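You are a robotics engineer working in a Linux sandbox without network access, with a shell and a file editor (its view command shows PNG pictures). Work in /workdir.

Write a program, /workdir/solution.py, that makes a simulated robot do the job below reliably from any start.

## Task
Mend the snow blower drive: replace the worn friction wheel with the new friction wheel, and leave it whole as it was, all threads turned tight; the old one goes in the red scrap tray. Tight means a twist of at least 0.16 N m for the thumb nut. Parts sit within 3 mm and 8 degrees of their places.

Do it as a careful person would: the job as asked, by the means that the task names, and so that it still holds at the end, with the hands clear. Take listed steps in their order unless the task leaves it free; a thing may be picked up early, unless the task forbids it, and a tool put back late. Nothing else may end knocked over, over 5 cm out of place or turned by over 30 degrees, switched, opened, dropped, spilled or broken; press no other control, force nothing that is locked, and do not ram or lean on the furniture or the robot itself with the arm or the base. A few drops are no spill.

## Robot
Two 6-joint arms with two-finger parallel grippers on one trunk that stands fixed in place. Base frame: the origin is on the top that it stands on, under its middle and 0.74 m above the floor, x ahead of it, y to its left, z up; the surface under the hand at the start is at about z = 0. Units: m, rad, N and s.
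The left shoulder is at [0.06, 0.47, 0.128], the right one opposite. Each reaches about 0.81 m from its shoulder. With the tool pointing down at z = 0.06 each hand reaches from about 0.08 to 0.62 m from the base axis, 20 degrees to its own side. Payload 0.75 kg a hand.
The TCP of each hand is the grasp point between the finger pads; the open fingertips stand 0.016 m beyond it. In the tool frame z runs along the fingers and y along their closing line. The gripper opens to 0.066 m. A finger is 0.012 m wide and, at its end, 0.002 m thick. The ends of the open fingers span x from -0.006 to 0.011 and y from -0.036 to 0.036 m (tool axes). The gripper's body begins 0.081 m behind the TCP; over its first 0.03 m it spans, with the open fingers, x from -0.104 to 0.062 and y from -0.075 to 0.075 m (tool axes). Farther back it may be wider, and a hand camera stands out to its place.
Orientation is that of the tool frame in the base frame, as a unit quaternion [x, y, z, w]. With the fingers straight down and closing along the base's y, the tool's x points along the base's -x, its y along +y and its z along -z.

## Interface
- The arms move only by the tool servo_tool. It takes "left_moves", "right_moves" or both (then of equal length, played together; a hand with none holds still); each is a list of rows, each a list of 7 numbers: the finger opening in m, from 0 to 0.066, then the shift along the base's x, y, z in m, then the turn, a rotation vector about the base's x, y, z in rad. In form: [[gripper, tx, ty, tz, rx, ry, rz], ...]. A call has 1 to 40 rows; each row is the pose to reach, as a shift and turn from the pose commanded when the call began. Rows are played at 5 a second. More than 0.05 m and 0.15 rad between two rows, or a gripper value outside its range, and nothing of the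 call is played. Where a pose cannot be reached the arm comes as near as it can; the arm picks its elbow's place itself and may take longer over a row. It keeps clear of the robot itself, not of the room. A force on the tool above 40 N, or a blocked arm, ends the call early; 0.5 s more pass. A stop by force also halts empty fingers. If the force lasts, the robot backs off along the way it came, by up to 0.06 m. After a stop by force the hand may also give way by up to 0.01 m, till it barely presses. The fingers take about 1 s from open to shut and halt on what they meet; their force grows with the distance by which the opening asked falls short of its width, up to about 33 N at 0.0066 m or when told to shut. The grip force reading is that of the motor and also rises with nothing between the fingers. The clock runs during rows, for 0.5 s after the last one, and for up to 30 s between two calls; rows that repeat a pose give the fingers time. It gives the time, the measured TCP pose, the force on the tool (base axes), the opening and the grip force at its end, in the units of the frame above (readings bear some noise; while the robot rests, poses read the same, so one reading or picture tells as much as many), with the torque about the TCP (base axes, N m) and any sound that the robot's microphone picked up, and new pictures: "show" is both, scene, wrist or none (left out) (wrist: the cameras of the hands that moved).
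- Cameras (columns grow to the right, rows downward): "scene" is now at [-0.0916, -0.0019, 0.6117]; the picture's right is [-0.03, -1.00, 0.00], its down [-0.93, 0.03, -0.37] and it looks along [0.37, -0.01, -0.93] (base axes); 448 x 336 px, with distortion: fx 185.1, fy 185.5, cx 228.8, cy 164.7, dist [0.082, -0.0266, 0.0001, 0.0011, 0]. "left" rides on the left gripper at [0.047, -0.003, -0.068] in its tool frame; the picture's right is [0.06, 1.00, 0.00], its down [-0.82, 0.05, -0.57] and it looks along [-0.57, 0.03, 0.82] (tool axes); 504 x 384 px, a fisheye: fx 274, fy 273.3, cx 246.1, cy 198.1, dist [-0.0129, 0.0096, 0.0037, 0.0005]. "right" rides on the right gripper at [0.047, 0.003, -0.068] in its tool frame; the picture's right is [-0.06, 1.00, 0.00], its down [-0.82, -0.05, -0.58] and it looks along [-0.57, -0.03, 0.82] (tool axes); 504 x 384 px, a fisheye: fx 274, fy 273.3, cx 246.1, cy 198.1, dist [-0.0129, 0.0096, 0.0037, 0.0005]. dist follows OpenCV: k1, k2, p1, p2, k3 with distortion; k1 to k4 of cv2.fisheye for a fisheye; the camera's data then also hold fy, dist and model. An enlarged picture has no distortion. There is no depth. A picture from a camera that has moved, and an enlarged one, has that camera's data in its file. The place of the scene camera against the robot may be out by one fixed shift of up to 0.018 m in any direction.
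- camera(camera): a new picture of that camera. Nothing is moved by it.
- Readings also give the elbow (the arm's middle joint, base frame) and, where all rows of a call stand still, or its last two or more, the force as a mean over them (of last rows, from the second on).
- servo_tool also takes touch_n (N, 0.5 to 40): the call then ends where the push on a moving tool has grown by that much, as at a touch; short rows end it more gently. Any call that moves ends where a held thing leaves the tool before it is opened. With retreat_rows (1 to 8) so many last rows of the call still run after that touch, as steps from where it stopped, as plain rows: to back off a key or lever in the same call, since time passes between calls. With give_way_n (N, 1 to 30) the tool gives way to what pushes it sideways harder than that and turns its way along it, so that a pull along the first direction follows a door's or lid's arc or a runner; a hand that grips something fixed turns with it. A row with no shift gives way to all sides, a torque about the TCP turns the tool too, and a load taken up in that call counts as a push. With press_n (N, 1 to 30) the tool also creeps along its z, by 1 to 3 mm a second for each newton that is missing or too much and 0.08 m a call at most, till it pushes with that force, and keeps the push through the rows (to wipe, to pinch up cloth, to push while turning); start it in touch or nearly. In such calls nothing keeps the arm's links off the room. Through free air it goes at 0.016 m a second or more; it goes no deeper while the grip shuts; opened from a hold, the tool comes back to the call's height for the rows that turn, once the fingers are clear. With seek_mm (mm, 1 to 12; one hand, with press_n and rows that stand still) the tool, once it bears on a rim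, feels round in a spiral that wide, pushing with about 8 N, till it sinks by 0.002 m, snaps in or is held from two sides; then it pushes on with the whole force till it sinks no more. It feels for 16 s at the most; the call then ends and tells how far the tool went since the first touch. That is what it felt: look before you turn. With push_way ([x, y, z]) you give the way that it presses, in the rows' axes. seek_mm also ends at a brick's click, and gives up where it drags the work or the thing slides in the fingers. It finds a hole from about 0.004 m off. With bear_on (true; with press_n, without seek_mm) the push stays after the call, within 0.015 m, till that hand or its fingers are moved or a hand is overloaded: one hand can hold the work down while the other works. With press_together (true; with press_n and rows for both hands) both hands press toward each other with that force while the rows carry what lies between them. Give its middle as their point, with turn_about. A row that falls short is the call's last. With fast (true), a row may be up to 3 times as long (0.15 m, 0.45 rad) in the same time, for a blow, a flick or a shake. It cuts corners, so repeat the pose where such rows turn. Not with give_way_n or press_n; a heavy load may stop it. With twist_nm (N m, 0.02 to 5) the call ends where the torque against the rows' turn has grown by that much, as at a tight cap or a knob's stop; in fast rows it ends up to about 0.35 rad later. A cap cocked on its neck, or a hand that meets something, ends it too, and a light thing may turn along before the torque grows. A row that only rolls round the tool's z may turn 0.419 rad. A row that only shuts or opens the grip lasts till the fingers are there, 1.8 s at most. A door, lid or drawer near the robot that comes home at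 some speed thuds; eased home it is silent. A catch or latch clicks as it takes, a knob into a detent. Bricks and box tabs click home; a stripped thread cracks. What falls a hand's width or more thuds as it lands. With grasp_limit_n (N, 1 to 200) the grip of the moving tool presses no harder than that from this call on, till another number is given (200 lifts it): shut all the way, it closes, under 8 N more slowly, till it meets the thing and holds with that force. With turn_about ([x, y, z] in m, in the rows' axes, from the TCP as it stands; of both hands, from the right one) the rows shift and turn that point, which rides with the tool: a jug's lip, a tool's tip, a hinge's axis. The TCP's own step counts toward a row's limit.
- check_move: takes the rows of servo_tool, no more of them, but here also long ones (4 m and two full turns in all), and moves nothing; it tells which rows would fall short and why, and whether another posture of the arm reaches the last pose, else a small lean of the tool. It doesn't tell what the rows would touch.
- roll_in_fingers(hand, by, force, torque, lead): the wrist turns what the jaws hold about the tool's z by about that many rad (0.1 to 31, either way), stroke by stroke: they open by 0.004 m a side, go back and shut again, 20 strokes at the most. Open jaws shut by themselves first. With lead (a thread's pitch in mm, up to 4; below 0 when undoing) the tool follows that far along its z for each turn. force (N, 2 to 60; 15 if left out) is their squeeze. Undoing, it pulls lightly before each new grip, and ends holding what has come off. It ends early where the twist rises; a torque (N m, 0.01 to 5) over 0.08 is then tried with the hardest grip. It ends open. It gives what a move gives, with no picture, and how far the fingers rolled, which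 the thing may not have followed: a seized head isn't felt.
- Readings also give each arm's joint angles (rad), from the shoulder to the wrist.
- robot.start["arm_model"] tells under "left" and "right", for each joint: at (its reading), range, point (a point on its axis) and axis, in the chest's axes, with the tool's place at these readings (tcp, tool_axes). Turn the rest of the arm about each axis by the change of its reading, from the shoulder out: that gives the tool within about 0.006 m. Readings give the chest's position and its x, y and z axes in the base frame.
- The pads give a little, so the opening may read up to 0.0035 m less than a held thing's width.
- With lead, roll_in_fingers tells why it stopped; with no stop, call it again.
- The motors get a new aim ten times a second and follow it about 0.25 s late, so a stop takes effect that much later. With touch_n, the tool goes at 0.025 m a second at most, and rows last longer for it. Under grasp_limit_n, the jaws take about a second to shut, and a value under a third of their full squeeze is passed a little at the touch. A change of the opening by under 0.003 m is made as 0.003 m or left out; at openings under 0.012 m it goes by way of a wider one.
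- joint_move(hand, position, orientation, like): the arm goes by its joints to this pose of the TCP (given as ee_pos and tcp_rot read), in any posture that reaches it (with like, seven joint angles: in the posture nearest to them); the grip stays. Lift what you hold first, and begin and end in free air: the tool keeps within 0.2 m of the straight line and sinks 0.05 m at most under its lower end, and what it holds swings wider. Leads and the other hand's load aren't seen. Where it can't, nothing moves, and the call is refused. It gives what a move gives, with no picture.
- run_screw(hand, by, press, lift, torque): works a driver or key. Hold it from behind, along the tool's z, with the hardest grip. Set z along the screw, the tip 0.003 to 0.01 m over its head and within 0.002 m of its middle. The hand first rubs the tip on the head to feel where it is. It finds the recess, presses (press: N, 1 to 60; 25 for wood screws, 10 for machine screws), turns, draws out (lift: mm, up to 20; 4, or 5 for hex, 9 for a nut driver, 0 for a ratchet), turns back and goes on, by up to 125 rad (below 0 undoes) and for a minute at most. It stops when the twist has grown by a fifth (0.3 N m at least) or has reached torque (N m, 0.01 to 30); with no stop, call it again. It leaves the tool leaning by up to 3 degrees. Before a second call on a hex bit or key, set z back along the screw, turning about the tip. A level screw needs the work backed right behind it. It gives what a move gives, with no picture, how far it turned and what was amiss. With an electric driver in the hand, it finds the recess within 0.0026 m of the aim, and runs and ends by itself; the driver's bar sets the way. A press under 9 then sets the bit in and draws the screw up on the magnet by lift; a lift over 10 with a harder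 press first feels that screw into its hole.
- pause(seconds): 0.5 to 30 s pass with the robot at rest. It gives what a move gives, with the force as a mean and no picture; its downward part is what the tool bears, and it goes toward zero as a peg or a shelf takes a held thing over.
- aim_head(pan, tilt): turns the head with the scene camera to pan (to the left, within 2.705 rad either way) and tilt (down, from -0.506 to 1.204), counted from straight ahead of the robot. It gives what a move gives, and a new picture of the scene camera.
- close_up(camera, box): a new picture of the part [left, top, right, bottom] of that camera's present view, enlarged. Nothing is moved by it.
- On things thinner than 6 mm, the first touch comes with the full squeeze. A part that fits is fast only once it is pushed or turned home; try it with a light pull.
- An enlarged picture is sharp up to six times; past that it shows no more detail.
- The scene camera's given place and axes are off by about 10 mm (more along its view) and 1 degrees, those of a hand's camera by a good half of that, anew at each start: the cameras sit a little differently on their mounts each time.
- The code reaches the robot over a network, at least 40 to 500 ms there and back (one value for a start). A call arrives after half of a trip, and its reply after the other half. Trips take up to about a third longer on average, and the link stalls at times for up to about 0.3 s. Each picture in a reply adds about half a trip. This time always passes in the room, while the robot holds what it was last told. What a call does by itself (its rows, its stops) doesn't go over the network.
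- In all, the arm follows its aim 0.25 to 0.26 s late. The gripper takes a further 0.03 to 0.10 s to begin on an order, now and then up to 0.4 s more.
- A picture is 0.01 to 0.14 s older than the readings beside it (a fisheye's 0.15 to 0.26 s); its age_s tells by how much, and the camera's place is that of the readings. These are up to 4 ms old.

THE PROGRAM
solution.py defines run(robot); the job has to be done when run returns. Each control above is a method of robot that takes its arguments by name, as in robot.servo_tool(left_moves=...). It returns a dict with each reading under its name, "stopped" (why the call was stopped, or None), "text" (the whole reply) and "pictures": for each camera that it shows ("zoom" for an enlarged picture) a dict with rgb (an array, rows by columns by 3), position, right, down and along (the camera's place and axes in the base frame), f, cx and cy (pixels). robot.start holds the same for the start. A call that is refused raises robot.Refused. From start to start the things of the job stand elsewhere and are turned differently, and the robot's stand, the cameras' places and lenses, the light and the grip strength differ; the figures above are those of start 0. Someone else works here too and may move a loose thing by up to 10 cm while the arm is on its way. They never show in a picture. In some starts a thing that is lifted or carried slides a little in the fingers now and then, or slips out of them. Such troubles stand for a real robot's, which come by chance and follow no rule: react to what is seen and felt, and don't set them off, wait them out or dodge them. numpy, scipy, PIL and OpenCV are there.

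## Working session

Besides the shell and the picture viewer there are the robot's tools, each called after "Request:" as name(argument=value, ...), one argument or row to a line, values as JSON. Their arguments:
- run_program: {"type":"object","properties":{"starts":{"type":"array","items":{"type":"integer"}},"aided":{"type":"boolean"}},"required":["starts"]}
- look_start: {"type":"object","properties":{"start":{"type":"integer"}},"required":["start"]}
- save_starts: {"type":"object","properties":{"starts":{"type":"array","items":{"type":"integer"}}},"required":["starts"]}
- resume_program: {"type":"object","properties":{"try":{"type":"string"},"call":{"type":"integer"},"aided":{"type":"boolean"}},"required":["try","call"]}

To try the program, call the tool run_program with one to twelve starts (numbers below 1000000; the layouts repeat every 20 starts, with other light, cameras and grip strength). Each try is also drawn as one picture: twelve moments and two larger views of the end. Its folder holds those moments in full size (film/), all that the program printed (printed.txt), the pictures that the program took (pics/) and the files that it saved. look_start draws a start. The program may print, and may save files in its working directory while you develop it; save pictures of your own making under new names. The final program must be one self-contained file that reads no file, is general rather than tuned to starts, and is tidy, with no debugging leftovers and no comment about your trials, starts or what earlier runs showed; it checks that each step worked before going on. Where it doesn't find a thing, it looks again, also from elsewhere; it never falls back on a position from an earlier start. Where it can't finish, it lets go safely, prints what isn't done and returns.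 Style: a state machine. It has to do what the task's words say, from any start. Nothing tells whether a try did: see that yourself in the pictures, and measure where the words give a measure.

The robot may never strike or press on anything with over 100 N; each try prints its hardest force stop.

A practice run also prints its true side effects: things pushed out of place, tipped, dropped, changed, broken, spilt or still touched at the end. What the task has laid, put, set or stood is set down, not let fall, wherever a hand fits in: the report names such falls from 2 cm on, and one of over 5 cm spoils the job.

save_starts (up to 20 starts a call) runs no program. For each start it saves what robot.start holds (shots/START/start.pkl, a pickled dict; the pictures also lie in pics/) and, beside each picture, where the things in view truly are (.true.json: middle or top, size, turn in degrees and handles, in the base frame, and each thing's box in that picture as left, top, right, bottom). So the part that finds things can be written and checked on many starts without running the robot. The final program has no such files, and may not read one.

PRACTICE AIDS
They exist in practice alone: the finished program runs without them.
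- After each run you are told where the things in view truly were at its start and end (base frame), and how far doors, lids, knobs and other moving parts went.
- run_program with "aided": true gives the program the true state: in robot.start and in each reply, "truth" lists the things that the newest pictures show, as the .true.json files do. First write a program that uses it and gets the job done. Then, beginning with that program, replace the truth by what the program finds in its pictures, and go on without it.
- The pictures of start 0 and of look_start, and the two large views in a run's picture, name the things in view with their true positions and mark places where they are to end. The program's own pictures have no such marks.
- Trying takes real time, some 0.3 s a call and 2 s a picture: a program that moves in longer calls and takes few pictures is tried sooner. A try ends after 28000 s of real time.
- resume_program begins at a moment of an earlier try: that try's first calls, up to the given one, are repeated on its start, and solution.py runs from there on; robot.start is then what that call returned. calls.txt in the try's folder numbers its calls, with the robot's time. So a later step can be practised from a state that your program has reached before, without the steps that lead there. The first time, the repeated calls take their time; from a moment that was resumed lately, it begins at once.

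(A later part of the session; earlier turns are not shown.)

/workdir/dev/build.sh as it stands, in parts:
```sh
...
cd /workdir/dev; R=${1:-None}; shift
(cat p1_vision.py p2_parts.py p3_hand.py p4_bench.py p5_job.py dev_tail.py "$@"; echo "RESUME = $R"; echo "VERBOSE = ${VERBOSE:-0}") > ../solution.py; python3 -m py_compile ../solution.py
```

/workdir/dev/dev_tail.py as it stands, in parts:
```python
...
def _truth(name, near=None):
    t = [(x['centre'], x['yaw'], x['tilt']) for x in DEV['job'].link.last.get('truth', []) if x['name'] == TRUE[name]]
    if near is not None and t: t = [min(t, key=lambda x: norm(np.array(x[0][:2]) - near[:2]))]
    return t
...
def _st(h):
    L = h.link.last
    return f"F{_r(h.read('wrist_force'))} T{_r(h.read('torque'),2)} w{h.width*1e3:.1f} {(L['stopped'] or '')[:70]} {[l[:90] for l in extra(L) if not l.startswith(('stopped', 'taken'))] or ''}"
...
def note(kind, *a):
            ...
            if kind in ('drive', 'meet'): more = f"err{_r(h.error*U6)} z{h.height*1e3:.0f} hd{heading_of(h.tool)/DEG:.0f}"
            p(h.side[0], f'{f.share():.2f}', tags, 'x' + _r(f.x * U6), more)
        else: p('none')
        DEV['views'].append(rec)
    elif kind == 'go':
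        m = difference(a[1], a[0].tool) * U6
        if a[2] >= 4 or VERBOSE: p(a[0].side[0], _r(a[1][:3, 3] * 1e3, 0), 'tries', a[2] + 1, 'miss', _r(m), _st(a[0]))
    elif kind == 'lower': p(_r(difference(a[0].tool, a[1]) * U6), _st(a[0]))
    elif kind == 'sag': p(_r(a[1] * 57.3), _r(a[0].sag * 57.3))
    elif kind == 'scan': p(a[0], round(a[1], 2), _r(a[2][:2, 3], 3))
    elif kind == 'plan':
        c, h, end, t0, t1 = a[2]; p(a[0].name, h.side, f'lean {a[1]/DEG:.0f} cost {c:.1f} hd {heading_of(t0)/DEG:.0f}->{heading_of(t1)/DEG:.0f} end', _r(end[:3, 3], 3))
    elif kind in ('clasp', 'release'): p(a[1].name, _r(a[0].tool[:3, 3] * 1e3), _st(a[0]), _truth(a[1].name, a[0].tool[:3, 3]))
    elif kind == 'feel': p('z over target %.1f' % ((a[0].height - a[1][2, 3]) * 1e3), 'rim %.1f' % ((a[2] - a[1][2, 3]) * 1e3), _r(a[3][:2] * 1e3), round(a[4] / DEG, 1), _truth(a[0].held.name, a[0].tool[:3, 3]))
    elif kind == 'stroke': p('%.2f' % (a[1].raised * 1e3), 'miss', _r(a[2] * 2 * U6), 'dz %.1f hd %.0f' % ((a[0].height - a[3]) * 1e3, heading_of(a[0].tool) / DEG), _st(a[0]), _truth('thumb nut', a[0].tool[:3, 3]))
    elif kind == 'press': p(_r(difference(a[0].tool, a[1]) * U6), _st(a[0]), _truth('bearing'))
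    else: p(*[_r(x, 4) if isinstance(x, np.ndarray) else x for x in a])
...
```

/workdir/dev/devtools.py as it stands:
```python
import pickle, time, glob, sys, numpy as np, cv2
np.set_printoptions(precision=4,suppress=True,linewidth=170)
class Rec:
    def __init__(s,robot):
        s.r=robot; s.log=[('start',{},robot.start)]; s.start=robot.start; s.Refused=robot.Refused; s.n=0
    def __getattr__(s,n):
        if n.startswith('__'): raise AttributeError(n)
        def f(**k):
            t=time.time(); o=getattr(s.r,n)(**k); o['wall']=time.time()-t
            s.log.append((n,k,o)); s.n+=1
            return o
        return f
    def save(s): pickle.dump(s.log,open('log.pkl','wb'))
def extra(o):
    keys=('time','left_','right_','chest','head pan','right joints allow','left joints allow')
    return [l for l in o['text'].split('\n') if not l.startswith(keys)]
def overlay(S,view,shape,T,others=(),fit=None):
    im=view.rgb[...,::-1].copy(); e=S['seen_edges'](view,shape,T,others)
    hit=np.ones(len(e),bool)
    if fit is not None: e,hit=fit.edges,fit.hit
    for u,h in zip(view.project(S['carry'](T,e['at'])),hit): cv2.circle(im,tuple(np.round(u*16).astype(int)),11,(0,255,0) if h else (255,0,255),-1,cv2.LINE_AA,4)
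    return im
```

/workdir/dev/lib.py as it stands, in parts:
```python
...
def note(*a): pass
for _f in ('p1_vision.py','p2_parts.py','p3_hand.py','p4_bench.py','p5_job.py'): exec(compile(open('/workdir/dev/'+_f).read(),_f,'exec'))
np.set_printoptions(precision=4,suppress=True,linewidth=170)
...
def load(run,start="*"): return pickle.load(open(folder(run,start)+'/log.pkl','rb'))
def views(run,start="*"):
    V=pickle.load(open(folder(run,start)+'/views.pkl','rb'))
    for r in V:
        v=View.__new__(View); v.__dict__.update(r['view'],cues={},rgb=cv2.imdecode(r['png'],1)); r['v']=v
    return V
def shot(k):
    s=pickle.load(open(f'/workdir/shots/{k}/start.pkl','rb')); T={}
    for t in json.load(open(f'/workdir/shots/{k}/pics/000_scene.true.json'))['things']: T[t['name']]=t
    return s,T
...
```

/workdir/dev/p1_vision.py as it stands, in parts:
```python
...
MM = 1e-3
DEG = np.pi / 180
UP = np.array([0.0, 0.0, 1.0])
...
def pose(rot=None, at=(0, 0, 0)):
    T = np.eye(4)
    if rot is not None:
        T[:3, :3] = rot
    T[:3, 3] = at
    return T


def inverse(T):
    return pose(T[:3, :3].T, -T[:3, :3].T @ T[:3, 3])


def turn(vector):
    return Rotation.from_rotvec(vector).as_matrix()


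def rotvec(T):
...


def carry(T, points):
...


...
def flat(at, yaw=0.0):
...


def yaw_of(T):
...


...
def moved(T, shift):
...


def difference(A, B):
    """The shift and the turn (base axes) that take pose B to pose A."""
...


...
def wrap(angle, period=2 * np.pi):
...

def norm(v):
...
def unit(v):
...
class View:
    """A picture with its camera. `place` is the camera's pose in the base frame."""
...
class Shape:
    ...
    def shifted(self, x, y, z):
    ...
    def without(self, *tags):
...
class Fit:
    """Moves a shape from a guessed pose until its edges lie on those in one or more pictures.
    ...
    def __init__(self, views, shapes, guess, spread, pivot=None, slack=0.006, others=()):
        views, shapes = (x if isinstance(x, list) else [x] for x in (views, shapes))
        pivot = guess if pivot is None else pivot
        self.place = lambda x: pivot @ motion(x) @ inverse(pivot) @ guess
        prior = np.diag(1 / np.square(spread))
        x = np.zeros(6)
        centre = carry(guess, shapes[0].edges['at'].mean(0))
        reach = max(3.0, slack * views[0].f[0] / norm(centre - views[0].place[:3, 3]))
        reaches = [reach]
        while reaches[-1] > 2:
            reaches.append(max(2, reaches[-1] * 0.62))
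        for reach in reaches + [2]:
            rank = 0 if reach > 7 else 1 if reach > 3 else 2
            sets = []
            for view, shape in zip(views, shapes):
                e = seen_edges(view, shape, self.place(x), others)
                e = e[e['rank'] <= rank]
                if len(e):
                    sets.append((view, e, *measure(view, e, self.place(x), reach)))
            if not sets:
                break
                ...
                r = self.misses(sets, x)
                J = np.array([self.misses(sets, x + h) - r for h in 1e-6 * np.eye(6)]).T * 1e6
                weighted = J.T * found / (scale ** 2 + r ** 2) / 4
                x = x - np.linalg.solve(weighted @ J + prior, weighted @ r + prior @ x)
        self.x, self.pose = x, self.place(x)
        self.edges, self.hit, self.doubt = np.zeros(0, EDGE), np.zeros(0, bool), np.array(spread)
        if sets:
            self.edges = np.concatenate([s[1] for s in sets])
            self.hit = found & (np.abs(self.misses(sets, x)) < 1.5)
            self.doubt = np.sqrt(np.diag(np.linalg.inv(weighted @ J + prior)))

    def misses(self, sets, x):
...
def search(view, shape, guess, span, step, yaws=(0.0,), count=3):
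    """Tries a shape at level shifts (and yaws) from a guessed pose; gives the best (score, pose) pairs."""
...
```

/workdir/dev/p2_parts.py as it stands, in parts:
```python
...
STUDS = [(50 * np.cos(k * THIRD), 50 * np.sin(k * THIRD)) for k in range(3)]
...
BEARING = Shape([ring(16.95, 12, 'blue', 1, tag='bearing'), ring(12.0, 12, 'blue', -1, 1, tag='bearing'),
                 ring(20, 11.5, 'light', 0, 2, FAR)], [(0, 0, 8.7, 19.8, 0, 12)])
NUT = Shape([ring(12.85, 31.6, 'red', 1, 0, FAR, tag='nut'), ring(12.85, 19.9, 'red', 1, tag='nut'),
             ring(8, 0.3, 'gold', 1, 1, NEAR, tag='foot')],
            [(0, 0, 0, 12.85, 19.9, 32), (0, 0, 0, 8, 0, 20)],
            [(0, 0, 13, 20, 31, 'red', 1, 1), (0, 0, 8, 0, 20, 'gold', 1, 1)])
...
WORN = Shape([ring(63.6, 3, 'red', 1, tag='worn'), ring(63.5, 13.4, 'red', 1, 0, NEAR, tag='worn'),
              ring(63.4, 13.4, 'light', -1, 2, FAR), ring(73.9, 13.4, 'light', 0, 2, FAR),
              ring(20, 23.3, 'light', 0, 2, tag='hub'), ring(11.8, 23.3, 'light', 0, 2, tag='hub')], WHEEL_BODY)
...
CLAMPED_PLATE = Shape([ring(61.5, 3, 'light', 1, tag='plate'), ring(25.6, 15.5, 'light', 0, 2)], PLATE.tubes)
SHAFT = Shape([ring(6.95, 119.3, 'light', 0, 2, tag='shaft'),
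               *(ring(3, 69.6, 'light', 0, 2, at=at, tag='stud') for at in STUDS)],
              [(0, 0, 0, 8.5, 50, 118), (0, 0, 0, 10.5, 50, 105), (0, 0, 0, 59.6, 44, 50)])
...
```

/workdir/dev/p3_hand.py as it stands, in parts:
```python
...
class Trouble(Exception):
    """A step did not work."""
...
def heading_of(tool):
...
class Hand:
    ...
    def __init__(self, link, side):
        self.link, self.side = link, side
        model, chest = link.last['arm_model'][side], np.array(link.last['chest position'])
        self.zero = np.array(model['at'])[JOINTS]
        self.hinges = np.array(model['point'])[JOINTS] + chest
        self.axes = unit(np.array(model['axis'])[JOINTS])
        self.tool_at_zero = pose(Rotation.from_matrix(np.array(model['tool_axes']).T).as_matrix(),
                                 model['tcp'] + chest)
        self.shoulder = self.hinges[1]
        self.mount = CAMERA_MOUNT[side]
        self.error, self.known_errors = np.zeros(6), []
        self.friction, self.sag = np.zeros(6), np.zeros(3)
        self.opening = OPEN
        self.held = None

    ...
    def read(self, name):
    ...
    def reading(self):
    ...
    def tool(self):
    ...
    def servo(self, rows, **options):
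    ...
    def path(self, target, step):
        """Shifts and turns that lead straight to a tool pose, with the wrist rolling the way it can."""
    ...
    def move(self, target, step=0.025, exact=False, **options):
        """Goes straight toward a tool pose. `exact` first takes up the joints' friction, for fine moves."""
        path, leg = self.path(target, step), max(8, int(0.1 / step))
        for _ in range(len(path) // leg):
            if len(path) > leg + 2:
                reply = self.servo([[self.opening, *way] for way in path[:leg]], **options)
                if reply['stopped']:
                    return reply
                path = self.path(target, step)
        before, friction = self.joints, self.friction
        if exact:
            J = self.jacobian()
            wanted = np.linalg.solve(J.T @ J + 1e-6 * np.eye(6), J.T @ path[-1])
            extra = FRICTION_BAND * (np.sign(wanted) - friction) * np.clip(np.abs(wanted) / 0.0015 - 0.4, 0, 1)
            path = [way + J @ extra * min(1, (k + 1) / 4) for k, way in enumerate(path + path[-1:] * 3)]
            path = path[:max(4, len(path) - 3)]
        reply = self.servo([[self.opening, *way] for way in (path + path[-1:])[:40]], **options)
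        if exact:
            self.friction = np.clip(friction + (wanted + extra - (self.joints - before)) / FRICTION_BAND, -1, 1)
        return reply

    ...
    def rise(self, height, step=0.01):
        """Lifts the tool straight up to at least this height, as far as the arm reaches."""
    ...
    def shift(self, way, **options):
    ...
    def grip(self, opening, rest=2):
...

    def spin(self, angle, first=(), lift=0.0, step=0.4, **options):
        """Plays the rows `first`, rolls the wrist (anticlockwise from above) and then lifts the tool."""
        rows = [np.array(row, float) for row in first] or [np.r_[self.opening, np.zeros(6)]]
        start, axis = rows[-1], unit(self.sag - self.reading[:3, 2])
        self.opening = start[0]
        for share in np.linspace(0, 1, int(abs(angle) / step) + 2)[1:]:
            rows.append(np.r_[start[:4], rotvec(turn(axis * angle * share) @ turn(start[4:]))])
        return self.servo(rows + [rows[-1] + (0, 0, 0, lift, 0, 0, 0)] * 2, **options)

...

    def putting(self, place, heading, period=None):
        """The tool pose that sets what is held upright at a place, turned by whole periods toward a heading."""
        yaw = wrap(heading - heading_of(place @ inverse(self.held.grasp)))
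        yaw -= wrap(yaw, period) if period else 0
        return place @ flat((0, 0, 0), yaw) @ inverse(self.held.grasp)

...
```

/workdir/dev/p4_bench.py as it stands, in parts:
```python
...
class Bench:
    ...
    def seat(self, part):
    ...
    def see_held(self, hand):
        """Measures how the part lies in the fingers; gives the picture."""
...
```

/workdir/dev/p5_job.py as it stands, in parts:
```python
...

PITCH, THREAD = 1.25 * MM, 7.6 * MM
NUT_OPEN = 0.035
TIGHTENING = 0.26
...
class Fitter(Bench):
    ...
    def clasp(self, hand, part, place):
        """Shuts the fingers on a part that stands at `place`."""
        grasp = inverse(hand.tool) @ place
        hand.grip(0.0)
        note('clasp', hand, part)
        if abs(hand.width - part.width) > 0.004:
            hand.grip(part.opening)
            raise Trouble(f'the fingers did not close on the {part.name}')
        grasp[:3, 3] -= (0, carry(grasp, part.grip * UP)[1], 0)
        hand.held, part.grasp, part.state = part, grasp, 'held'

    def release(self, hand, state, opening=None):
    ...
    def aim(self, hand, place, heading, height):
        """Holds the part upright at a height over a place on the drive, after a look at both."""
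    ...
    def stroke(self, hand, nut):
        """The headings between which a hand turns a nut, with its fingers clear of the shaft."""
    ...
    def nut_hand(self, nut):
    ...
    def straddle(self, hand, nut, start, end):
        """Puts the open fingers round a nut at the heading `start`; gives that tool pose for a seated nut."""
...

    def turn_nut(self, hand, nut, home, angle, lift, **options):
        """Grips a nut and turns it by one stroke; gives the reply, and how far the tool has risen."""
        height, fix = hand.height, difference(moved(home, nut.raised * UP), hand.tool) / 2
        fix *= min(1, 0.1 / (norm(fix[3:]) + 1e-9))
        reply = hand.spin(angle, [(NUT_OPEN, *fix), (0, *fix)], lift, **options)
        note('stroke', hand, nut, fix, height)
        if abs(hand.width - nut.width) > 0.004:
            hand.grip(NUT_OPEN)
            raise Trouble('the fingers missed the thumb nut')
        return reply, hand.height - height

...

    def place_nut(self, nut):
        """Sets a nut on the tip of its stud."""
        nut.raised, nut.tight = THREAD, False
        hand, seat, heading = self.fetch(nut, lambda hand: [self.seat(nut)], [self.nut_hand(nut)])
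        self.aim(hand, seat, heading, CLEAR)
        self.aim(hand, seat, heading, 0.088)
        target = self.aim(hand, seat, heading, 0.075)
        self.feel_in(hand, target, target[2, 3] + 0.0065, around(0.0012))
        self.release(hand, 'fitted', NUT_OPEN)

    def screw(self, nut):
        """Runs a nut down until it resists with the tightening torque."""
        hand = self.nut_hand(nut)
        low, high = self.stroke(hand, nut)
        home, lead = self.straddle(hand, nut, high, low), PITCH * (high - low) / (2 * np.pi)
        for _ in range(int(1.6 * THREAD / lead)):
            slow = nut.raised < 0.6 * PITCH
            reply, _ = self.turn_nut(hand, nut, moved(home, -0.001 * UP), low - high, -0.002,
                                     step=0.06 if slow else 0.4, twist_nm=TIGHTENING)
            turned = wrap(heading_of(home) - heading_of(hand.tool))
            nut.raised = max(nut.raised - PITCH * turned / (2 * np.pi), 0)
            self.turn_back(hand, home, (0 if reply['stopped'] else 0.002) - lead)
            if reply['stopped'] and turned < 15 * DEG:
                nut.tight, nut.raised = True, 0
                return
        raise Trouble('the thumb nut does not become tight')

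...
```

```bash
cd /workdir/dev; cut -c1-210 ../runs/014_start0/notes.txt; grep -E "held|stroke" ../runs/014_start5/notes.txt | tail -6 | cut -c1-200;  grep -E "held" ../runs/014_start8/notes.txt | tail -6| cut -c1-200; python3 sv.py 2 1.5 14:5:-3,-1 14:8:-3,-1
```

```text
0 state === SURVEY t=0 wall=0
11 scan drive 0.68 [0.28,-0.106]
13 go r [272.0,-122.0,190.0] tries 1 miss [-4.2,-2.7,-3.0,-0.8,0.5,0.0] F[-2.1,-3.4,-1.1] T[0.05,0.02,-0.02] w66.1  
14 meet r 0.79 bearing:0.84 foot:0.52 nut:0.66 plate:0.89 post:0.46 shaft:0.50 x[-3.5,0.0,1.4,0.9,1.2,2.4] err[0.0,0.0,0.0,0.0,0.0,0.0] z193 hd59
19 go l [275.0,-64.0,184.0] tries 1 miss [-1.6,2.0,2.4,-0.3,-0.1,0.3] F[-2.3,6.0,-2.6] T[-0.03,0.04,0.03] w66.1  
20 meet l 0.75 bearing:0.88 foot:0.61 nut:0.61 plate:0.86 post:0.50 shaft:0.58 x[1.6,1.7,-2.2,0.9,-1.3,3.0] err[0.0,0.0,0.0,0.0,0.0,0.0] z181 hd-69
24 scan scrap tray 0.98 [0.29,0.17]
25 scan new wheel 0.9 [0.064,-0.27]
26 state === PULL_BEARING t=49 wall=25
26 plan bearing right lean 0 cost 0.9 hd 70->40 end [0.315,-0.27,0.0]
30 go r [289.0,-101.0,155.0] tries 3 miss [-0.1,-0.4,1.7,0.2,-0.0,0.1] F[0.7,1.8,-0.3] T[-0.01,0.01,0.05] w57.1  
31 drive r 0.78 bearing:0.86 foot:0.32 nut:0.63 plate:0.87 post:0.57 shaft:0.75 x[-0.2,0.4,0.1,-0.0,-0.0,-0.0] err[-0.0,0.0,-1.3,-1.0,-1.1,0.0] z153 hd70
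33 go r [289.0,-101.0,143.0] tries 2 miss [-1.3,0.0,1.0,0.3,-0.1,0.1] F[-1.2,-1.7,-1.5] T[0.02,-0.01,0.04] w57.1  
34 drive r 0.76 bearing:0.88 foot:0.33 nut:0.59 plate:0.83 post:0.48 shaft:0.54 x[0.3,-0.2,-0.4,-0.0,0.0,-0.0] err[0.2,-0.4,-1.4,-1.0,-1.1,0.0] z142 hd70
37 go r [289.0,-101.0,121.0] tries 3 miss [-0.1,-0.4,1.7,0.1,-0.2,-0.1] F[-0.4,-0.1,-0.8] T[0.01,-0.04,-0.01] w57.1  
38 clasp bearing [288.5,-100.1,119.5] F[0.4,0.6,-0.5] T[0.03,0.18,0.03] w39.1   [([0.29, -0.1, 0.111], -90.0, 0)]
41 held r 0.76 bearing:0.74 x[0.4,0.0,-0.0,-0.0,0.8,0.0] pad[0.8,0.0,-1.8] axis[-0.7,0.1]
42 go r [317.0,-269.0,151.0] tries 1 miss [-3.4,-3.4,-11.1,-0.6,1.3,0.2] F[2.1,2.4,0.0] T[-0.04,-0.01,0.04] w39.1  
43 go r [317.0,-269.0,54.0] tries 1 miss [-0.1,3.5,-1.0,-0.2,0.1,0.8] F[0.1,0.0,0.3] T[-0.03,0.05,-0.02] w39.1  
44 held r 0.72 bearing:0.73 x[0.5,0.0,3.0,0.0,0.9,-0.0] pad[1.2,0.0,1.2] axis[-1.6,0.1]
46 go r [317.0,-268.0,37.0] tries 2 miss [1.0,0.3,5.0,0.4,-0.7,-0.2] F[1.8,0.7,-1.4] T[0.01,-0.02,0.01] w39.1  
47 lower [1.1,0.9,21.1,0.2,-0.2,0.2] F[1.0,-0.2,1.1] T[0.05,-0.11,0.05] w39.1 stopped in row 7 (right hand): the force on the tool changed by as muc 
48 lower [0.8,0.7,21.3,0.1,0.0,0.2] F[0.4,-0.2,1.3] T[0.0,-0.07,0.03] w39.1 stopped in row 3 (right hand): the force on the tool changed by as muc 
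50 release bearing [316.0,-269.3,17.2] F[2.5,1.1,-1.0] T[0.07,-0.05,0.04] w57.1   [([0.317, -0.268, 0.006], -115.0, 0)]
52 see r 0.76 bearing:0.80 x[0.8,-1.5,-1.6,-0.1,0.0,0.0] at[314.6,-268.9,-1.6] yaw-32.6 [([0.317, -0.268, 0.006], -115.0, 0)]
52 state === UNDO_NUTS t=97 wall=49
56 go r [337.0,-105.0,155.0] tries 1 miss [-2.4,-0.1,0.7,-0.1,-1.0,-0.0] F[-2.3,-2.2,-0.9] T[0.05,0.01,-0.01] w34.9  
57 sag [-0.1,2.2,0.0] [-1.1,-1.1,0.0]
58 go r [337.0,-103.0,155.0] tries 1 miss [-0.2,-1.2,2.5,-0.0,0.1,0.2] F[3.4,4.4,0.9] T[-0.05,0.0,0.0] w34.9  
59 drive r 0.72 foot:0.75 nut:0.64 plate:0.84 post:0.45 x[1.4,2.4,0.3,0.2,-0.3,-0.1] err[0.2,-0.4,-1.4,-1.0,-1.0,0.0] z153 hd127
60 go r [337.0,-103.0,113.0] tries 1 miss [1.6,0.9,-0.4,-0.1,-0.0,0.4] F[-1.5,-0.6,-0.5] T[0.01,-0.01,-0.02] w34.9  
61 drive r 0.69 foot:0.56 nut:0.52 plate:0.88 post:0.47 x[-0.1,-0.2,-0.1,-0.0,-0.1,-0.2] err[-1.2,-2.8,-1.7,-1.3,-0.7,0.1] z113 hd127
61 drive r 0.72 foot:0.68 nut:0.57 plate:0.89 post:0.51 x[-0.2,-0.3,-0.0,-0.0,-0.2,-0.2] err[-1.2,-2.8,-1.7,-1.3,-0.7,0.1] z113 hd127
66 go r [337.0,-103.0,91.0] tries 5 miss [-0.8,-1.0,1.4,-0.2,0.2,0.3] F[2.0,3.2,0.3] T[-0.07,-0.01,-0.05] w34.9  
67 stroke 0.00 miss [-0.8,-1.0,1.4,-0.2,0.2,0.3] dz 0.5 hd -146 F[2.9,3.5,-14.8] T[0.49,0.09,-0.07] w25.2   [([0.34, -0.1, 0.073], -2.0, 0)]
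69 stroke 0.31 miss [-0.1,1.0,-0.5,0.3,-0.0,-0.8] dz 0.6 hd -145 F[3.3,3.8,-6.5] T[0.34,-0.1,-0.05] w25.6   [([0.34, -0.1, 0.073], 85.0, 0)]
71 stroke 0.61 miss [-0.3,-0.6,0.4,-0.0,-0.0,-1.0] dz 0.2 hd -145 F[2.8,2.7,-9.0] T[0.34,-0.04,-0.09] w25.6   [([0.34, -0.1, 0.074], 172.0, 0)]
73 stroke 0.92 miss [0.5,1.8,0.2,0.6,-0.0,-1.0] dz 0.8 hd -145 F[3.0,1.4,-6.9] T[0.35,-0.13,-0.02] w25.6   [([0.34, -0.1, 0.074], -102.0, 0)]
75 stroke 1.22 miss [-0.9,-1.4,-1.1,0.2,-0.3,-0.7] dz -0.8 hd -145 F[1.7,1.3,-9.7] T[0.38,-0.01,-0.05] w25.4   [([0.34, -0.1, 0.074], -15.0, 0)]
77 stroke 1.53 miss [-0.3,0.2,0.1,0.6,0.1,-0.6] dz 0.3 hd -145 F[2.9,2.7,-11.2] T[0.45,-0.07,-0.05] w25.4   [([0.34, -0.1, 0.075], 72.0, 0)]
79 stroke 1.83 miss [-0.2,-0.3,-0.3,0.5,0.0,-0.8] dz 0.2 hd -146 F[2.0,1.9,-12.2] T[0.37,-0.1,-0.1] w25.4   [([0.34, -0.1, 0.075], 159.0, 0)]
81 stroke 2.14 miss [0.2,-0.6,-0.4,0.3,-0.1,-1.1] dz 0.2 hd -145 F[1.9,1.8,-8.4] T[0.38,0.08,-0.06] w25.4   [([0.34, -0.1, 0.075], -114.0, 0)]
83 stroke 2.44 miss [0.2,-0.3,-0.5,0.4,0.1,-0.8] dz 0.0 hd -145 F[2.2,2.6,-10.5] T[0.37,-0.02,-0.11] w25.6   [([0.34, -0.1, 0.076], -27.0, 0)]
85 stroke 2.75 miss [0.7,-0.5,-0.5,0.1,0.1,-0.7] dz -0.1 hd -145 F[2.0,0.9,-5.1] T[0.32,0.02,-0.04] w25.6   [([0.34, -0.1, 0.076], 61.0, 0)]
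87 stroke 3.05 miss [0.0,1.2,-0.2,0.6,0.3,-0.7] dz 0.8 hd -146 F[2.5,2.3,-4.8] T[0.48,0.01,-0.05] w25.6   [([0.34, -0.1, 0.076], 147.0, 0)]
89 stroke 3.36 miss [1.2,-0.2,-0.6,0.6,-0.2,-1.3] dz 0.2 hd -145 F[0.8,0.6,-9.7] T[0.59,0.19,-0.05] w25.0   [([0.34, -0.1, 0.076], -126.0, 0)]
91 stroke 3.66 miss [-0.1,0.8,-1.4,1.1,-0.4,-0.7] dz 0.4 hd -145 F[1.4,0.9,-8.7] T[0.35,-0.13,0.0] w25.4   [([0.34, -0.1, 0.077], -39.0, 0)]
93 stroke 3.97 miss [-0.5,-1.1,1.1,0.4,-0.5,-0.8] dz -0.2 hd -145 F[1.4,2.2,-7.3] T[0.26,-0.15,-0.02] w25.4   [([0.34, -0.1, 0.077], 48.0, 0)]
95 stroke 4.27 miss [-0.4,-0.4,1.2,0.4,-0.1,-0.5] dz 0.4 hd -145 F[2.5,2.5,-7.6] T[0.35,-0.07,-0.06] w25.4   [([0.34, -0.1, 0.077], 135.0, 0)]
97 stroke 4.58 miss [-0.2,0.4,0.9,0.5,-0.1,-0.7] dz 0.3 hd -145 F[3.9,4.3,-14.7] T[0.41,-0.01,-0.06] w25.4   [([0.34, -0.1, 0.078], -137.0, 0)]
99 stroke 4.88 miss [0.2,-0.3,0.3,0.2,-0.4,-1.1] dz 0.4 hd -145 F[1.6,2.4,-7.4] T[0.3,0.01,-0.06] w25.6   [([0.34, -0.1, 0.078], -50.0, 0)]
101 stroke 5.19 miss [-0.6,0.1,0.3,0.1,-0.2,-0.8] dz 0.3 hd -146 F[3.6,2.8,-6.6] T[0.32,-0.03,-0.05] w25.6   [([0.34, -0.1, 0.078], 37.0, 0)]
103 stroke 5.50 miss [-0.5,0.1,-0.6,0.0,-0.2,-1.1] dz 0.3 hd -145 F[2.7,2.7,-6.1] T[0.26,0.04,-0.03] w25.4   [([0.34, -0.1, 0.079], 124.0, 0)]
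105 stroke 5.80 miss [-0.5,0.4,-0.7,0.2,0.2,-0.2] dz 0.0 hd -145 F[2.3,1.6,-7.8] T[0.42,0.05,-0.07] w25.4   [([0.34, -0.1, 0.079], -149.0, 0)]
107 stroke 6.11 miss [1.5,-0.1,-0.8,0.3,-0.2,-1.2] dz 0.1 hd -145 F[1.5,0.6,-9.2] T[0.39,0.02,-0.08] w25.4   [([0.34, -0.1, 0.079], -63.0, 0)]
109 stroke 6.41 miss [-0.1,0.8,-2.3,0.5,-0.3,-0.6] dz 0.2 hd -145 F[1.0,1.1,-7.6] T[0.37,0.03,-0.06] w25.4   [([0.34, -0.1, 0.079], 25.0, 0)]
111 stroke 6.72 miss [-0.7,-2.0,-2.4,-0.2,-0.2,-1.0] dz -0.2 hd -145 F[0.0,1.1,-0.4] T[0.09,0.1,-0.04] w25.4   [([0.34, -0.1, 0.08], 112.0, 0)]
115 stroke 7.02 miss [-0.2,0.8,-1.6,0.3,0.4,-0.3] dz 0.2 hd -146 F[0.3,-0.2,-5.8] T[0.43,0.13,-0.1] w25.4   [([0.34, -0.1, 0.08], -161.0, 0)]
117 stroke 7.33 miss [1.3,-1.6,-1.3,-0.2,0.2,-1.3] dz -0.1 hd -146 F[-0.9,0.0,0.7] T[-0.02,0.06,-0.04] w25.6   [([0.34, -0.1, 0.08], -74.0, 1)]
121 stroke 7.60 miss [-1.0,1.2,0.2,0.6,1.3,-0.6] dz 2.0 hd -145 F[0.0,0.6,-2.1] T[0.2,-0.11,-0.03] w25.6   [([0.339, -0.1, 0.083], 14.0, 3)]
123 stroke 7.60 miss [1.3,-1.7,0.8,0.8,1.4,-0.9] dz 2.0 hd -145 F[-1.4,-0.8,-1.4] T[0.08,0.0,-0.03] w25.4   [([0.34, -0.1, 0.083], 98.0, 2)]
127 stroke 7.60 miss [1.3,-1.9,-0.8,0.7,1.4,-0.9] dz 0.1 hd -146 F[-0.8,-2.3,-1.2] T[0.04,-0.03,-0.04] w0.0   [([0.265, -0.143, 0.073], -90.0, 0)]
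128 trouble the fingers missed the thumb nut
128 trouble [('new frict', [0.067, -0.276, 0.012], 0), ('clamp pla', [0.29, -0.1, 0.061], 0), ('thumb nut', [0.355, -0.002, 0.017], 180), ('thumb nut', [0.265, -0.057, 0.073], 0), ('thumb nut', [0.265, -0.143, 
128 state === GIVE_UP t=288 wall=131
137 stroke 7.60 miss [-1.6,-0.6,-2.3,1.1,-1.1,-0.5] dz -0.6 hd -134 F[1.3,-3.6,-1.3] T[-0.23,-0.12,-0.08] w25.4   [([0.34, 0.05, 0.08], 153.0, 0)]
141 stroke 7.60 miss [2.3,1.5,4.8,0.9,-1.4,-1.4] dz 10.1 hd -132 F[-1.7,3.5,-0.2] T[0.0,-0.02,-0.03] w25.4   [([0.339, 0.052, 0.09], -120.0, 2)]
144 held l 0.07 foot:0.17 nut:0.07 post:0.00 x[0.8,0.1,-0.3,-0.0,0.3,0.0] pad[1.7,-2.6,-5.2] axis[-0.8,1.6]
144 held l 0.48 foot:0.33 nut:0.48 x[0.9,2.9,0.8,-0.2,2.0,0.2] pad[1.8,0.3,-4.1] axis[-2.5,1.4]
150 held l 0.44 foot:0.25 nut:0.44 x[-0.2,0.1,0.4,0.1,0.5,0.0] pad[1.5,0.3,-3.7] axis[-3.1,1.5]
150 held l 0.44 foot:0.33 nut:0.44 x[-0.3,0.2,0.6,-0.3,0.5,0.1] pad[1.4,0.4,-3.5] axis[-3.0,1.1]
44 held r 0.85 bearing:0.83 x[-0.3,-0.0,0.7,-0.2,0.2,-0.0] pad[-0.7,-0.0,0.3] axis[-0.1,-0.3]
47 held r 0.74 bearing:0.72 x[0.0,-0.0,0.1,0.2,0.1,-0.0] pad[-0.6,-0.0,0.4] axis[-0.2,-0.1]
139 held r 0.31 foot:0.00 nut:0.31 post:0.00 x[-0.9,0.1,-0.2,0.0,-0.2,-0.0] pad[-0.8,-0.7,0.8] axis[11.1,7.5]
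139 held r 0.54 foot:0.25 nut:0.54 post:0.00 x[3.5,1.1,-4.9,-0.4,4.6,0.0] pad[3.6,0.4,-3.8] axis[6.4,7.1]
146 held r 0.54 foot:0.17 nut:0.54 x[0.3,0.1,-0.9,0.0,-0.1,0.0] pad[4.0,0.5,-4.7] axis[6.5,7.1]
146 held r 0.40 foot:0.33 nut:0.40 x[0.6,0.5,-1.2,-0.9,0.6,-0.1] pad[4.2,0.8,-5.1] axis[5.7,6.2]
```

View /workdir/pics/m.png

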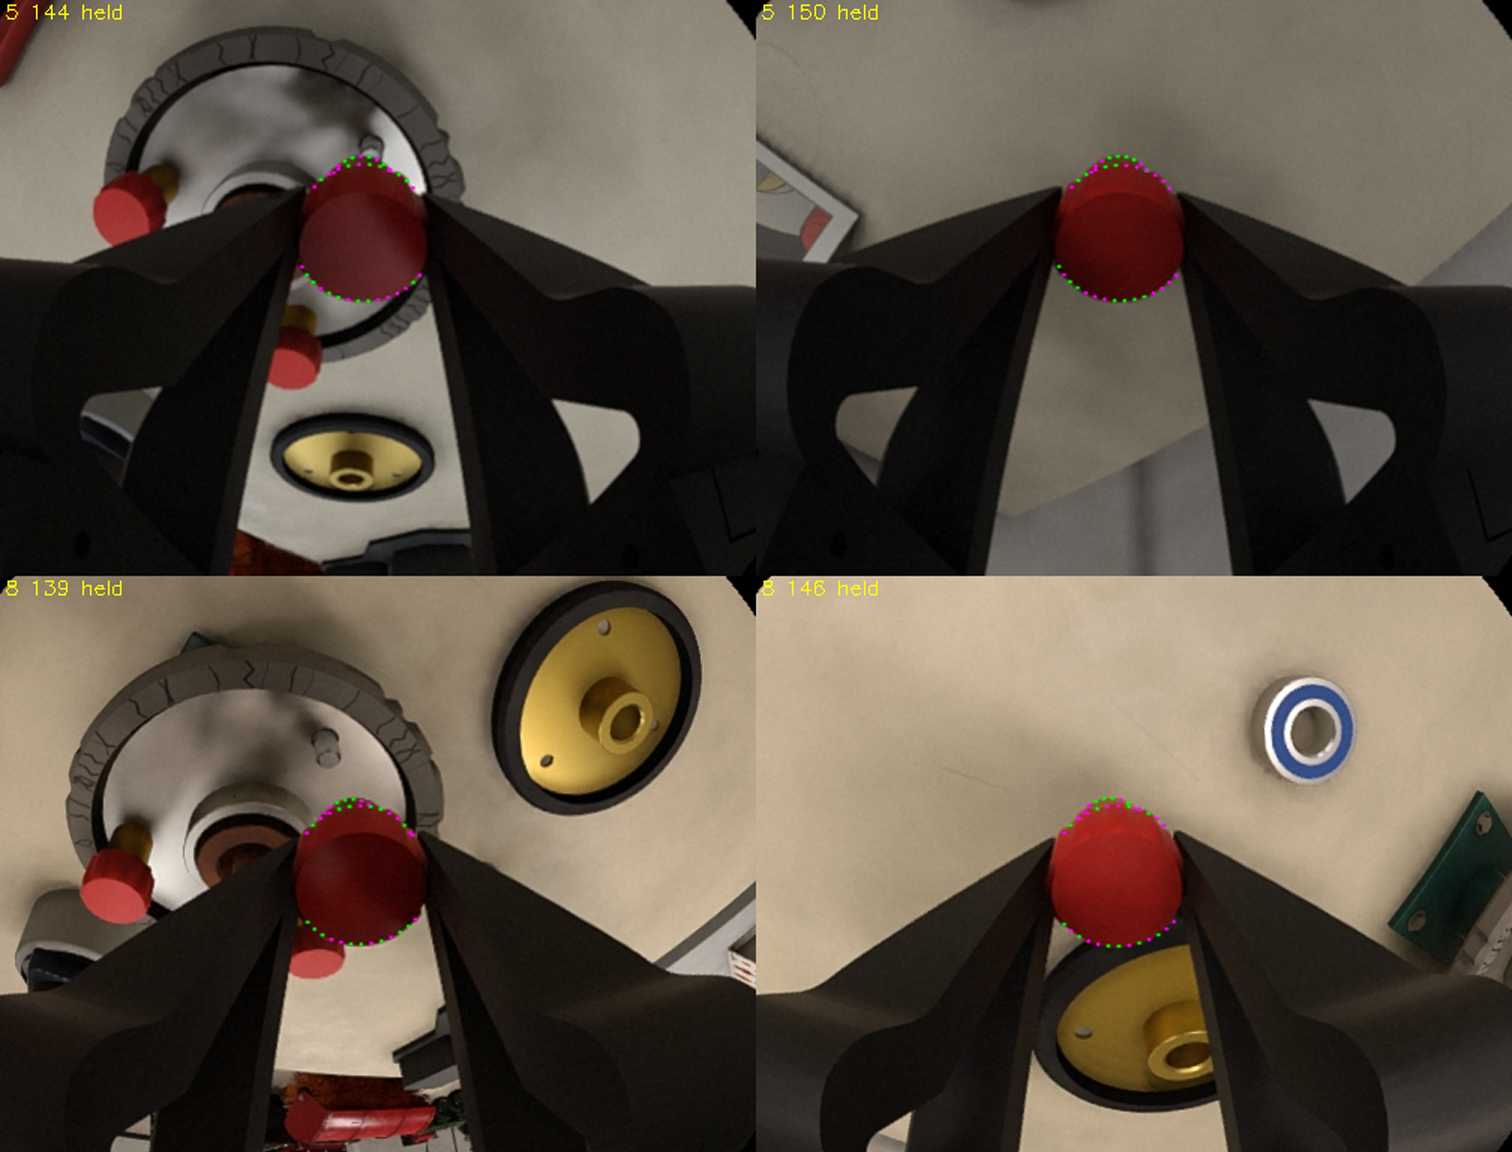

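```bash
cd /workdir/dev; grep -vE " go " ../runs/014_start8/notes.txt | cut -c1-190 | sed -n '16,30p;44,60p'; python3 - <<'E'
from lib import *
L=load(14,0)
for i in range(116,128):
    n,k,o=L[i]; r=np.array(k['right_moves']); print(i,len(r),r[-1,:4]*1e3,o['right_ee_pos'],o['right_wrist_force'],o['right_width'],[(x['centre'],x['tilt']) for x in o['truth'] if x['name']=='thumb nut' and x['centre'][0]>0.3])
E
```

```text
52 lower [0.1,0.9,19.5,0.8,-0.5,0.3] F[-0.4,0.0,1.0] T[0.09,0.06,0.01] w38.9 stopped in row 3 (right hand): the force on the tool changed by as muc 
54 release bearing [188.0,-221.5,17.1] F[-0.7,-0.6,-1.2] T[-0.03,-0.01,-0.01] w57.1   [([0.187, -0.224, 0.006], -110.0, 0)]
56 see r 0.76 bearing:0.78 x[-0.5,-4.5,0.0,-0.0,0.1,-0.0] at[188.6,-223.1,0.0] yaw-14.0 [([0.187, -0.224, 0.006], -110.0, 0)]
56 state === UNDO_NUTS t=95 wall=49
61 sag [-1.0,1.9,-0.1] [-0.4,-1.4,0.0]
64 drive r 0.70 foot:0.41 nut:0.60 plate:0.82 post:0.60 x[1.7,-4.2,0.2,0.1,-0.2,-0.0] err[-0.6,2.8,-1.6,0.9,0.5,-0.0] z156 hd136
64 drive r 0.70 foot:0.55 nut:0.59 plate:0.82 post:0.51 x[1.7,-4.3,0.3,0.1,-0.3,-0.0] err[-0.6,2.8,-1.6,0.9,0.5,-0.0] z156 hd136
69 drive r 0.70 foot:0.52 nut:0.59 plate:0.83 post:0.47 x[-0.3,-0.2,-0.3,-0.1,-0.0,0.1] err[-2.3,7.1,-1.9,0.8,0.8,0.0] z113 hd136
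74 stroke 0.00 miss [-0.7,0.0,1.1,0.1,0.3,0.1] dz 0.4 hd -131 F[3.3,5.2,-9.9] T[0.38,0.0,-0.08] w25.4   [([0.24, -0.05, 0.073], 3.0, 0)]
76 stroke 0.32 miss [2.1,1.9,0.3,0.5,-1.0,-1.2] dz 0.2 hd -131 F[2.6,5.2,-10.8] T[-0.03,-0.43,-0.04] w25.4   [([0.24, -0.05, 0.073], 96.0, 0)]
78 stroke 0.65 miss [0.7,-0.8,-0.4,-0.7,-1.7,-0.4] dz -0.1 hd -131 F[1.3,7.3,-6.8] T[-0.4,-0.28,-0.04] w25.4   [([0.24, -0.05, 0.074], -171.0, 0)]
80 stroke 0.97 miss [-1.2,1.3,-0.4,-1.5,-1.3,-0.3] dz 0.7 hd -131 F[2.2,5.6,-8.1] T[-0.02,-0.09,-0.06] w25.4   [([0.24, -0.05, 0.074], -78.0, 0)]
82 stroke 1.30 miss [-0.8,1.8,1.1,-2.0,-0.9,-0.5] dz 1.5 hd -131 F[2.3,5.1,-8.6] T[0.07,-0.13,-0.1] w25.4   [([0.24, -0.05, 0.074], 15.0, 0)]
84 stroke 1.62 miss [-1.2,0.1,0.5,-2.4,-0.7,-0.3] dz 2.1 hd -131 F[3.0,3.7,-6.9] T[0.14,0.02,-0.04] w25.4   [([0.24, -0.05, 0.075], 108.0, 0)]
86 stroke 1.94 miss [-1.5,1.5,-2.5,-2.4,0.2,-0.1] dz 2.0 hd -131 F[3.2,0.3,-0.9] T[0.13,0.2,-0.01] w25.4   [([0.24, -0.05, 0.075], -158.0, 0)]
122 stroke 6.48 miss [-0.3,1.0,-3.8,-6.8,3.1,-0.2] dz -1.7 hd -132 F[-2.1,-4.9,1.0] T[0.25,0.41,-0.06] w25.4   [([0.24, -0.05, 0.08], 60.0, 0)]
126 stroke 6.81 miss [-0.9,0.4,-2.5,-3.4,6.8,-0.5] dz -1.7 hd -132 F[-4.6,-11.3,0.3] T[0.6,0.6,-0.13] w26.1   [([0.24, -0.05, 0.08], 152.0, 0)]
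130 stroke 7.13 miss [0.0,-0.1,-1.6,2.7,8.6,-1.0] dz 1.3 hd -131 F[-3.6,-8.8,-1.5] T[0.48,0.43,-0.09] w26.4   [([0.24, -0.05, 0.08], -120.0, 0)]
134 stroke 7.46 miss [1.4,-0.7,-0.3,8.8,6.8,-0.2] dz 0.2 hd -131 F[-2.9,-3.3,-4.3] T[0.28,0.04,-0.02] w25.7   [([0.24, -0.048, 0.082], -27.0, 9)]
136 stroke 7.60 miss [0.9,-1.5,-0.5,11.2,2.2,0.3] dz 2.9 hd -132 F[-0.2,-3.8,-0.1] T[0.04,-0.06,-0.01] w25.4   [([0.243, -0.051, 0.088], 81.0, 20)]
139 held r 0.31 foot:0.00 nut:0.31 post:0.00 x[-0.9,0.1,-0.2,0.0,-0.2,-0.0] pad[-0.8,-0.7,0.8] axis[11.1,7.5]
139 held r 0.54 foot:0.25 nut:0.54 post:0.00 x[3.5,1.1,-4.9,-0.4,4.6,0.0] pad[3.6,0.4,-3.8] axis[6.4,7.1]
146 held r 0.54 foot:0.17 nut:0.54 x[0.3,0.1,-0.9,0.0,-0.1,0.0] pad[4.0,0.5,-4.7] axis[6.5,7.1]
146 held r 0.40 foot:0.33 nut:0.40 x[0.6,0.5,-1.2,-0.9,0.6,-0.1] pad[4.2,0.8,-5.1] axis[5.7,6.2]
146 trouble the thumb nut does not lie in the fingers as it should
146 trouble [('new frict', [0.335, -0.183, 0.012], 0), ('clamp pla', [0.19, -0.05, 0.061], 0), ('thumb nut', [0.243, -0.277, 0.058], 2), ('thumb nut', [0.165, -0.007, 0.073], 0), ('thumb nut
146 state === GIVE_UP t=291 wall=140
116 8 [35.      0.      0.     -3.6947] [0.3369, -0.0993, 0.1013] [1.2, 0.9, -0.5] 0.0353 [([0.34, -0.1, 0.08], 0)]
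117 8 [ 0.      0.6567 -0.7873  3.3339] [0.3368, -0.1019, 0.1012] [-0.9, 0.0, 0.7] 0.0256 [([0.34, -0.1, 0.08], 1)]
118 2 [0. 0. 0. 6.] [0.3362, -0.1029, 0.1031] [-0.4, 0.2, -1.5] 0.0256 [([0.34, -0.1, 0.082], 1)]
119 2 [ 0. -0. -0. -6.] [0.337, -0.1016, 0.1033] [-1.1, -0.2, 1.9] 0.0256 [([0.34, -0.1, 0.083], 1)]
120 8 [35.      0.      0.     -3.6947] [0.3392, -0.1021, 0.1] [0.0, 0.0, -0.1] 0.0355 [([0.34, -0.1, 0.08], 0)]
121 8 [ 0.     -0.4933  0.6127  4.1206] [0.3374, -0.1002, 0.102] [0.0, 0.6, -2.1] 0.0256 [([0.339, -0.1, 0.083], 3)]
122 8 [35.      0.      0.     -3.6947] [0.3369, -0.0992, 0.0994] [0.8, 1.1, 0.3] 0.0356 [([0.34, -0.1, 0.08], 0)]
123 8 [ 0.      0.6567 -0.8373  4.4206] [0.3359, -0.1024, 0.1014] [-1.4, -0.8, -1.4] 0.0254 [([0.34, -0.1, 0.083], 2)]
124 2 [0. 0. 0. 6.] [0.3354, -0.1029, 0.1052] [-0.8, -2.2, -2.0] 0.0254 [([0.34, -0.101, 0.086], 3)]
125 2 [ 0. -0. -0. -6.] [0.3377, -0.1001, 0.1053] [0.1, 1.1, 0.6] 0.0254 [([0.342, -0.098, 0.087], 2)]
126 8 [35.      0.      0.     -3.6947] [0.3369, -0.099, 0.101] [1.2, 1.5, -0.3] 0.0355 [([0.355, -0.002, 0.017], 180)]
127 8 [ 0.      0.6567 -0.9373  3.6206] [0.3376, -0.1053, 0.1011] [-0.8, -2.3, -1.2] 0.0 [([0.355, -0.002, 0.017], 180)]
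```

```bash
cd /workdir/dev; python3 - <<'E'
p=open('p1_vision.py').read()
p=p.replace('''        reach = max(3.0, slack * views[0].f[0] / norm(centre - views[0].place[:3, 3]))
        reaches = [reach]
        while reaches[-1] > 2:
            reaches.append(max(2, reaches[-1] * 0.62))
        for reach in reaches + [2]:
            rank = 0 if reach > 7 else 1 if reach > 3 else 2''','''        zoom = views[0].f[0] / norm(centre - views[0].place[:3, 3])
        finest = max(2.0, 0.0009 * zoom)
        reaches = [max(3.0, slack * zoom)]
        while reaches[-1] > finest:
            reaches.append(max(finest, reaches[-1] * 0.62))
        for reach in reaches + [finest]:
            rank = 0 if reach > 3.5 * finest else 1 if reach > 1.5 * finest else 2''')
p=p.replace("(np.abs(self.misses(sets, x)) < 1.5)","(np.abs(self.misses(sets, x)) < 0.75 * finest)")
open('p1_vision.py','w').write(p)

p=open('p3_hand.py').read()
a=p.index('    def spin('); b=p.index('    def putting(')
p=p[:a]+'''    def spin(self, angle, first=(), step=0.4, same_axis=False, **options):
        """Plays the rows `first`, then rolls the wrist (anticlockwise from above)."""
        rows = [np.array(row, float) for row in first] or [np.r_[self.opening, np.zeros(6)]]
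        start, self.opening = rows[-1], rows[-1][0]
        if not same_axis:
            self.axis = turn(start[4:]) @ unit(self.sag - self.reading[:3, 2])
        for share in np.linspace(0, 1, int(abs(angle) / step) + 2)[1:]:
            rows.append(np.r_[start[:4], rotvec(turn(self.axis * angle * share) @ turn(start[4:]))])
        return self.servo(rows + rows[-1:], **options)

    def spin_true(self, angle):
        """Rolls the wrist in free air and learns from its wobble how far the tool hangs off its aim."""
        before = -self.reading[:3, 2]
        self.spin(angle)
        wobble = -self.reading[:3, 2] - before
        self.sag += np.linalg.lstsq(turn(before * angle) - np.eye(3), wobble, rcond=1e-3)[0]
        self.sag *= min(1, 0.05 / (norm(self.sag) + 1e-9))
        note('sag', self, wobble)

    def pull(self, force=8.0):
        """Tries what the fingers hold with a light pull; gives whether it came away."""
        start = self.height
        for _ in range(3):
            reply = self.servo([[self.opening, 0, 0, 0.004 * k, 0, 0, 0] for k in range(1, 6)], touch_n=force)
            note('pull', self, start)
            if self.height > start + 0.008 or reply['stopped'] and self.height < start + 0.0035:
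                break
        return self.height > start + 0.006

    def hold(self, part, place):
        """Takes in that the fingers have shut on a part, which centres it and squares it to their pads."""
        grasp = inverse(self.tool) @ place
        centre = carry(grasp, part.grip * UP)
        part.grasp = pose(turn((-grasp[1, 2], 0, 0)), centre * (1, 0, 1)) @ pose(None, -centre) @ grasp
        self.held, part.state = part, 'held'

'''+p[b:]
p=p.replace("self.friction, self.sag = np.zeros(6), np.zeros(3)","self.friction, self.sag, self.axis = np.zeros(6), np.zeros(3), UP")
p=p.replace("path, leg = self.path(target, step), max(8, int(0.1 / step))","path, leg = self.path(target, step), max(int(0.1 / step), 4 if self.held else 8)")
open('p3_hand.py','w').write(p)

p=open('p5_job.py').read()
p=p.replace("PITCH, THREAD = 1.25 * MM, 7.6 * MM","PITCH, THREAD = 1.25 * MM, 7.5 * MM")
p=p.replace('''        grasp = inverse(hand.tool) @ place
        hand.grip(0.0)
''','''        hand.grip(0.0)
''').replace('''        grasp[:3, 3] -= (0, carry(grasp, part.grip * UP)[1], 0)
        hand.held, part.grasp, part.state = part, grasp, 'held'
''','''        hand.hold(part, place)
''')
a=p.index('    def turn_nut('); b=p.index('    def place_nut(')
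p=p[:a]+'''    def turn_nut(self, hand, nut, home, angle, **options):
        """Grips a nut and turns it by one stroke; gives whether it resisted, and how far it went."""
        fix = difference(moved(home, nut.raised * UP), hand.tool) / 2
        fix *= min(1, 0.1 / (norm(fix[3:]) + 1e-9))
        height = hand.height
        reply = hand.spin(angle, [(NUT_OPEN, *fix), (0, *fix)], **options)
        note('stroke', hand, nut, fix, height)
        if abs(hand.width - nut.width) > 0.004:
            hand.grip(NUT_OPEN)
            raise Trouble('the fingers missed the thumb nut')
        turned = wrap(heading_of(hand.tool) - heading_of(home))
        nut.raised = np.clip(nut.raised + PITCH * turned / (2 * np.pi), 0, THREAD)
        return bool(reply['stopped']), abs(turned)

    def turn_back(self, hand, home, lift=0.0):
        back = wrap(heading_of(home) - heading_of(hand.tool))
        hand.spin(back, [(NUT_OPEN, 0, 0, 0, 0, 0, 0), (NUT_OPEN, 0, 0, lift, 0, 0, 0)], same_axis=True)

    def unscrew(self, nut):
        """Turns a nut off its stud; ends holding it."""
        hand = self.nut_hand(nut)
        low, high = self.stroke(hand, nut)
        home = self.straddle(hand, nut, low, high)
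        for _ in range(int(1.5 * THREAD / PITCH * 2 * np.pi / (high - low))):
            self.turn_nut(hand, nut, home, high - low)
            if nut.raised < THREAD:
                self.turn_back(hand, home)
                continue
            hand.hold(nut, self.seat(nut))
            if hand.pull():
                hand.rise(hand.height + 0.015)
                self.see_held(hand)
                return hand
            hand.held, nut.state = None, 'fitted'
            hand.shift(-0.005 * UP)
            self.turn_back(hand, home)
        raise Trouble('the thumb nut does not come off')

'''+p[b:]
a=p.index("        home, lead = self.straddle(hand, nut, high, low)"); b=p.index("        raise Trouble('the thumb nut does not become tight')")
p=p[:a]+'''        home = moved(self.straddle(hand, nut, high, low), -0.001 * UP)
        for _ in range(int(1.6 * THREAD / PITCH * 2 * np.pi / (high - low))):
            step = 0.06 if nut.raised < 0.6 * PITCH else 0.4
            resisted, turned = self.turn_nut(hand, nut, home, low - high, step=step, twist_nm=TIGHTENING)
            self.turn_back(hand, home)
            if resisted and turned < 15 * DEG:
                nut.tight, nut.raised = True, 0
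                return
'''+p[b:]
open('p5_job.py','w').write(p)
p=open('dev_tail.py').read()
p=p.replace("    elif kind == 'sag':","    elif kind == 'pull': p('%.1f' % ((a[0].height - a[1]) * 1e3), _st(a[0]), _truth('thumb nut', a[0].tool[:3, 3]))\n    elif kind == 'sag':")
open('dev_tail.py','w').write(p)
E
cat > t6.py <<'E'
from lib import *
S=SHAFT+WORN.without('worn','hub').shifted(0,0,50)+CLAMPED_PLATE.shifted(0,0,53)+BEARING.shifted(0,0,105)
for at in STUDS: S=S+NUT.shifted(*at,56)
out=[]
for k in range(20):
    s,T=shot(k); v=View(s['pictures']['scene']); c=np.array(T['ball bearing']['centre'])*(1,1,0)
    sc,P=search(v,S,flat(c),0.05,0.004,np.array([-15,0,15])*DEG,1)[0]
    f=Fit(v,S,P,[0.01,0.01,1e-4,1e-4,1e-4,0.1],slack=0.008); g=Fit(v,S,P,[0.01,0.01,0.01,0.02,0.02,0.1],slack=0.008)
    out.append((sc,yaw_of(f.pose)/DEG,yaw_of(g.pose)/DEG))
print(np.round(out,1).T)
E
python3 t6.py
```

```text
[[ 0.8  0.6  0.7  0.8  0.8  0.7  0.8  0.8  0.8  0.7  0.7  0.8  0.6  0.8  0.8  0.7  0.8  0.8  0.8  0.8]
 [-0.4 -0.5  0.3  1.2  1.3 -1.   0.5  0.9  0.9 -0.5  0.9  1.   0.4 -1.1  0.2 -0.7 -0.5  0.5  0.1  0.4]
 [-0.6 -0.5  0.1  0.6  1.2 -0.7  0.8  1.1  1.  -0.5  1.1  0.9  0.7 -1.  -0.3 -0.5 -0.3  0.6  0.5  0.1]]
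```

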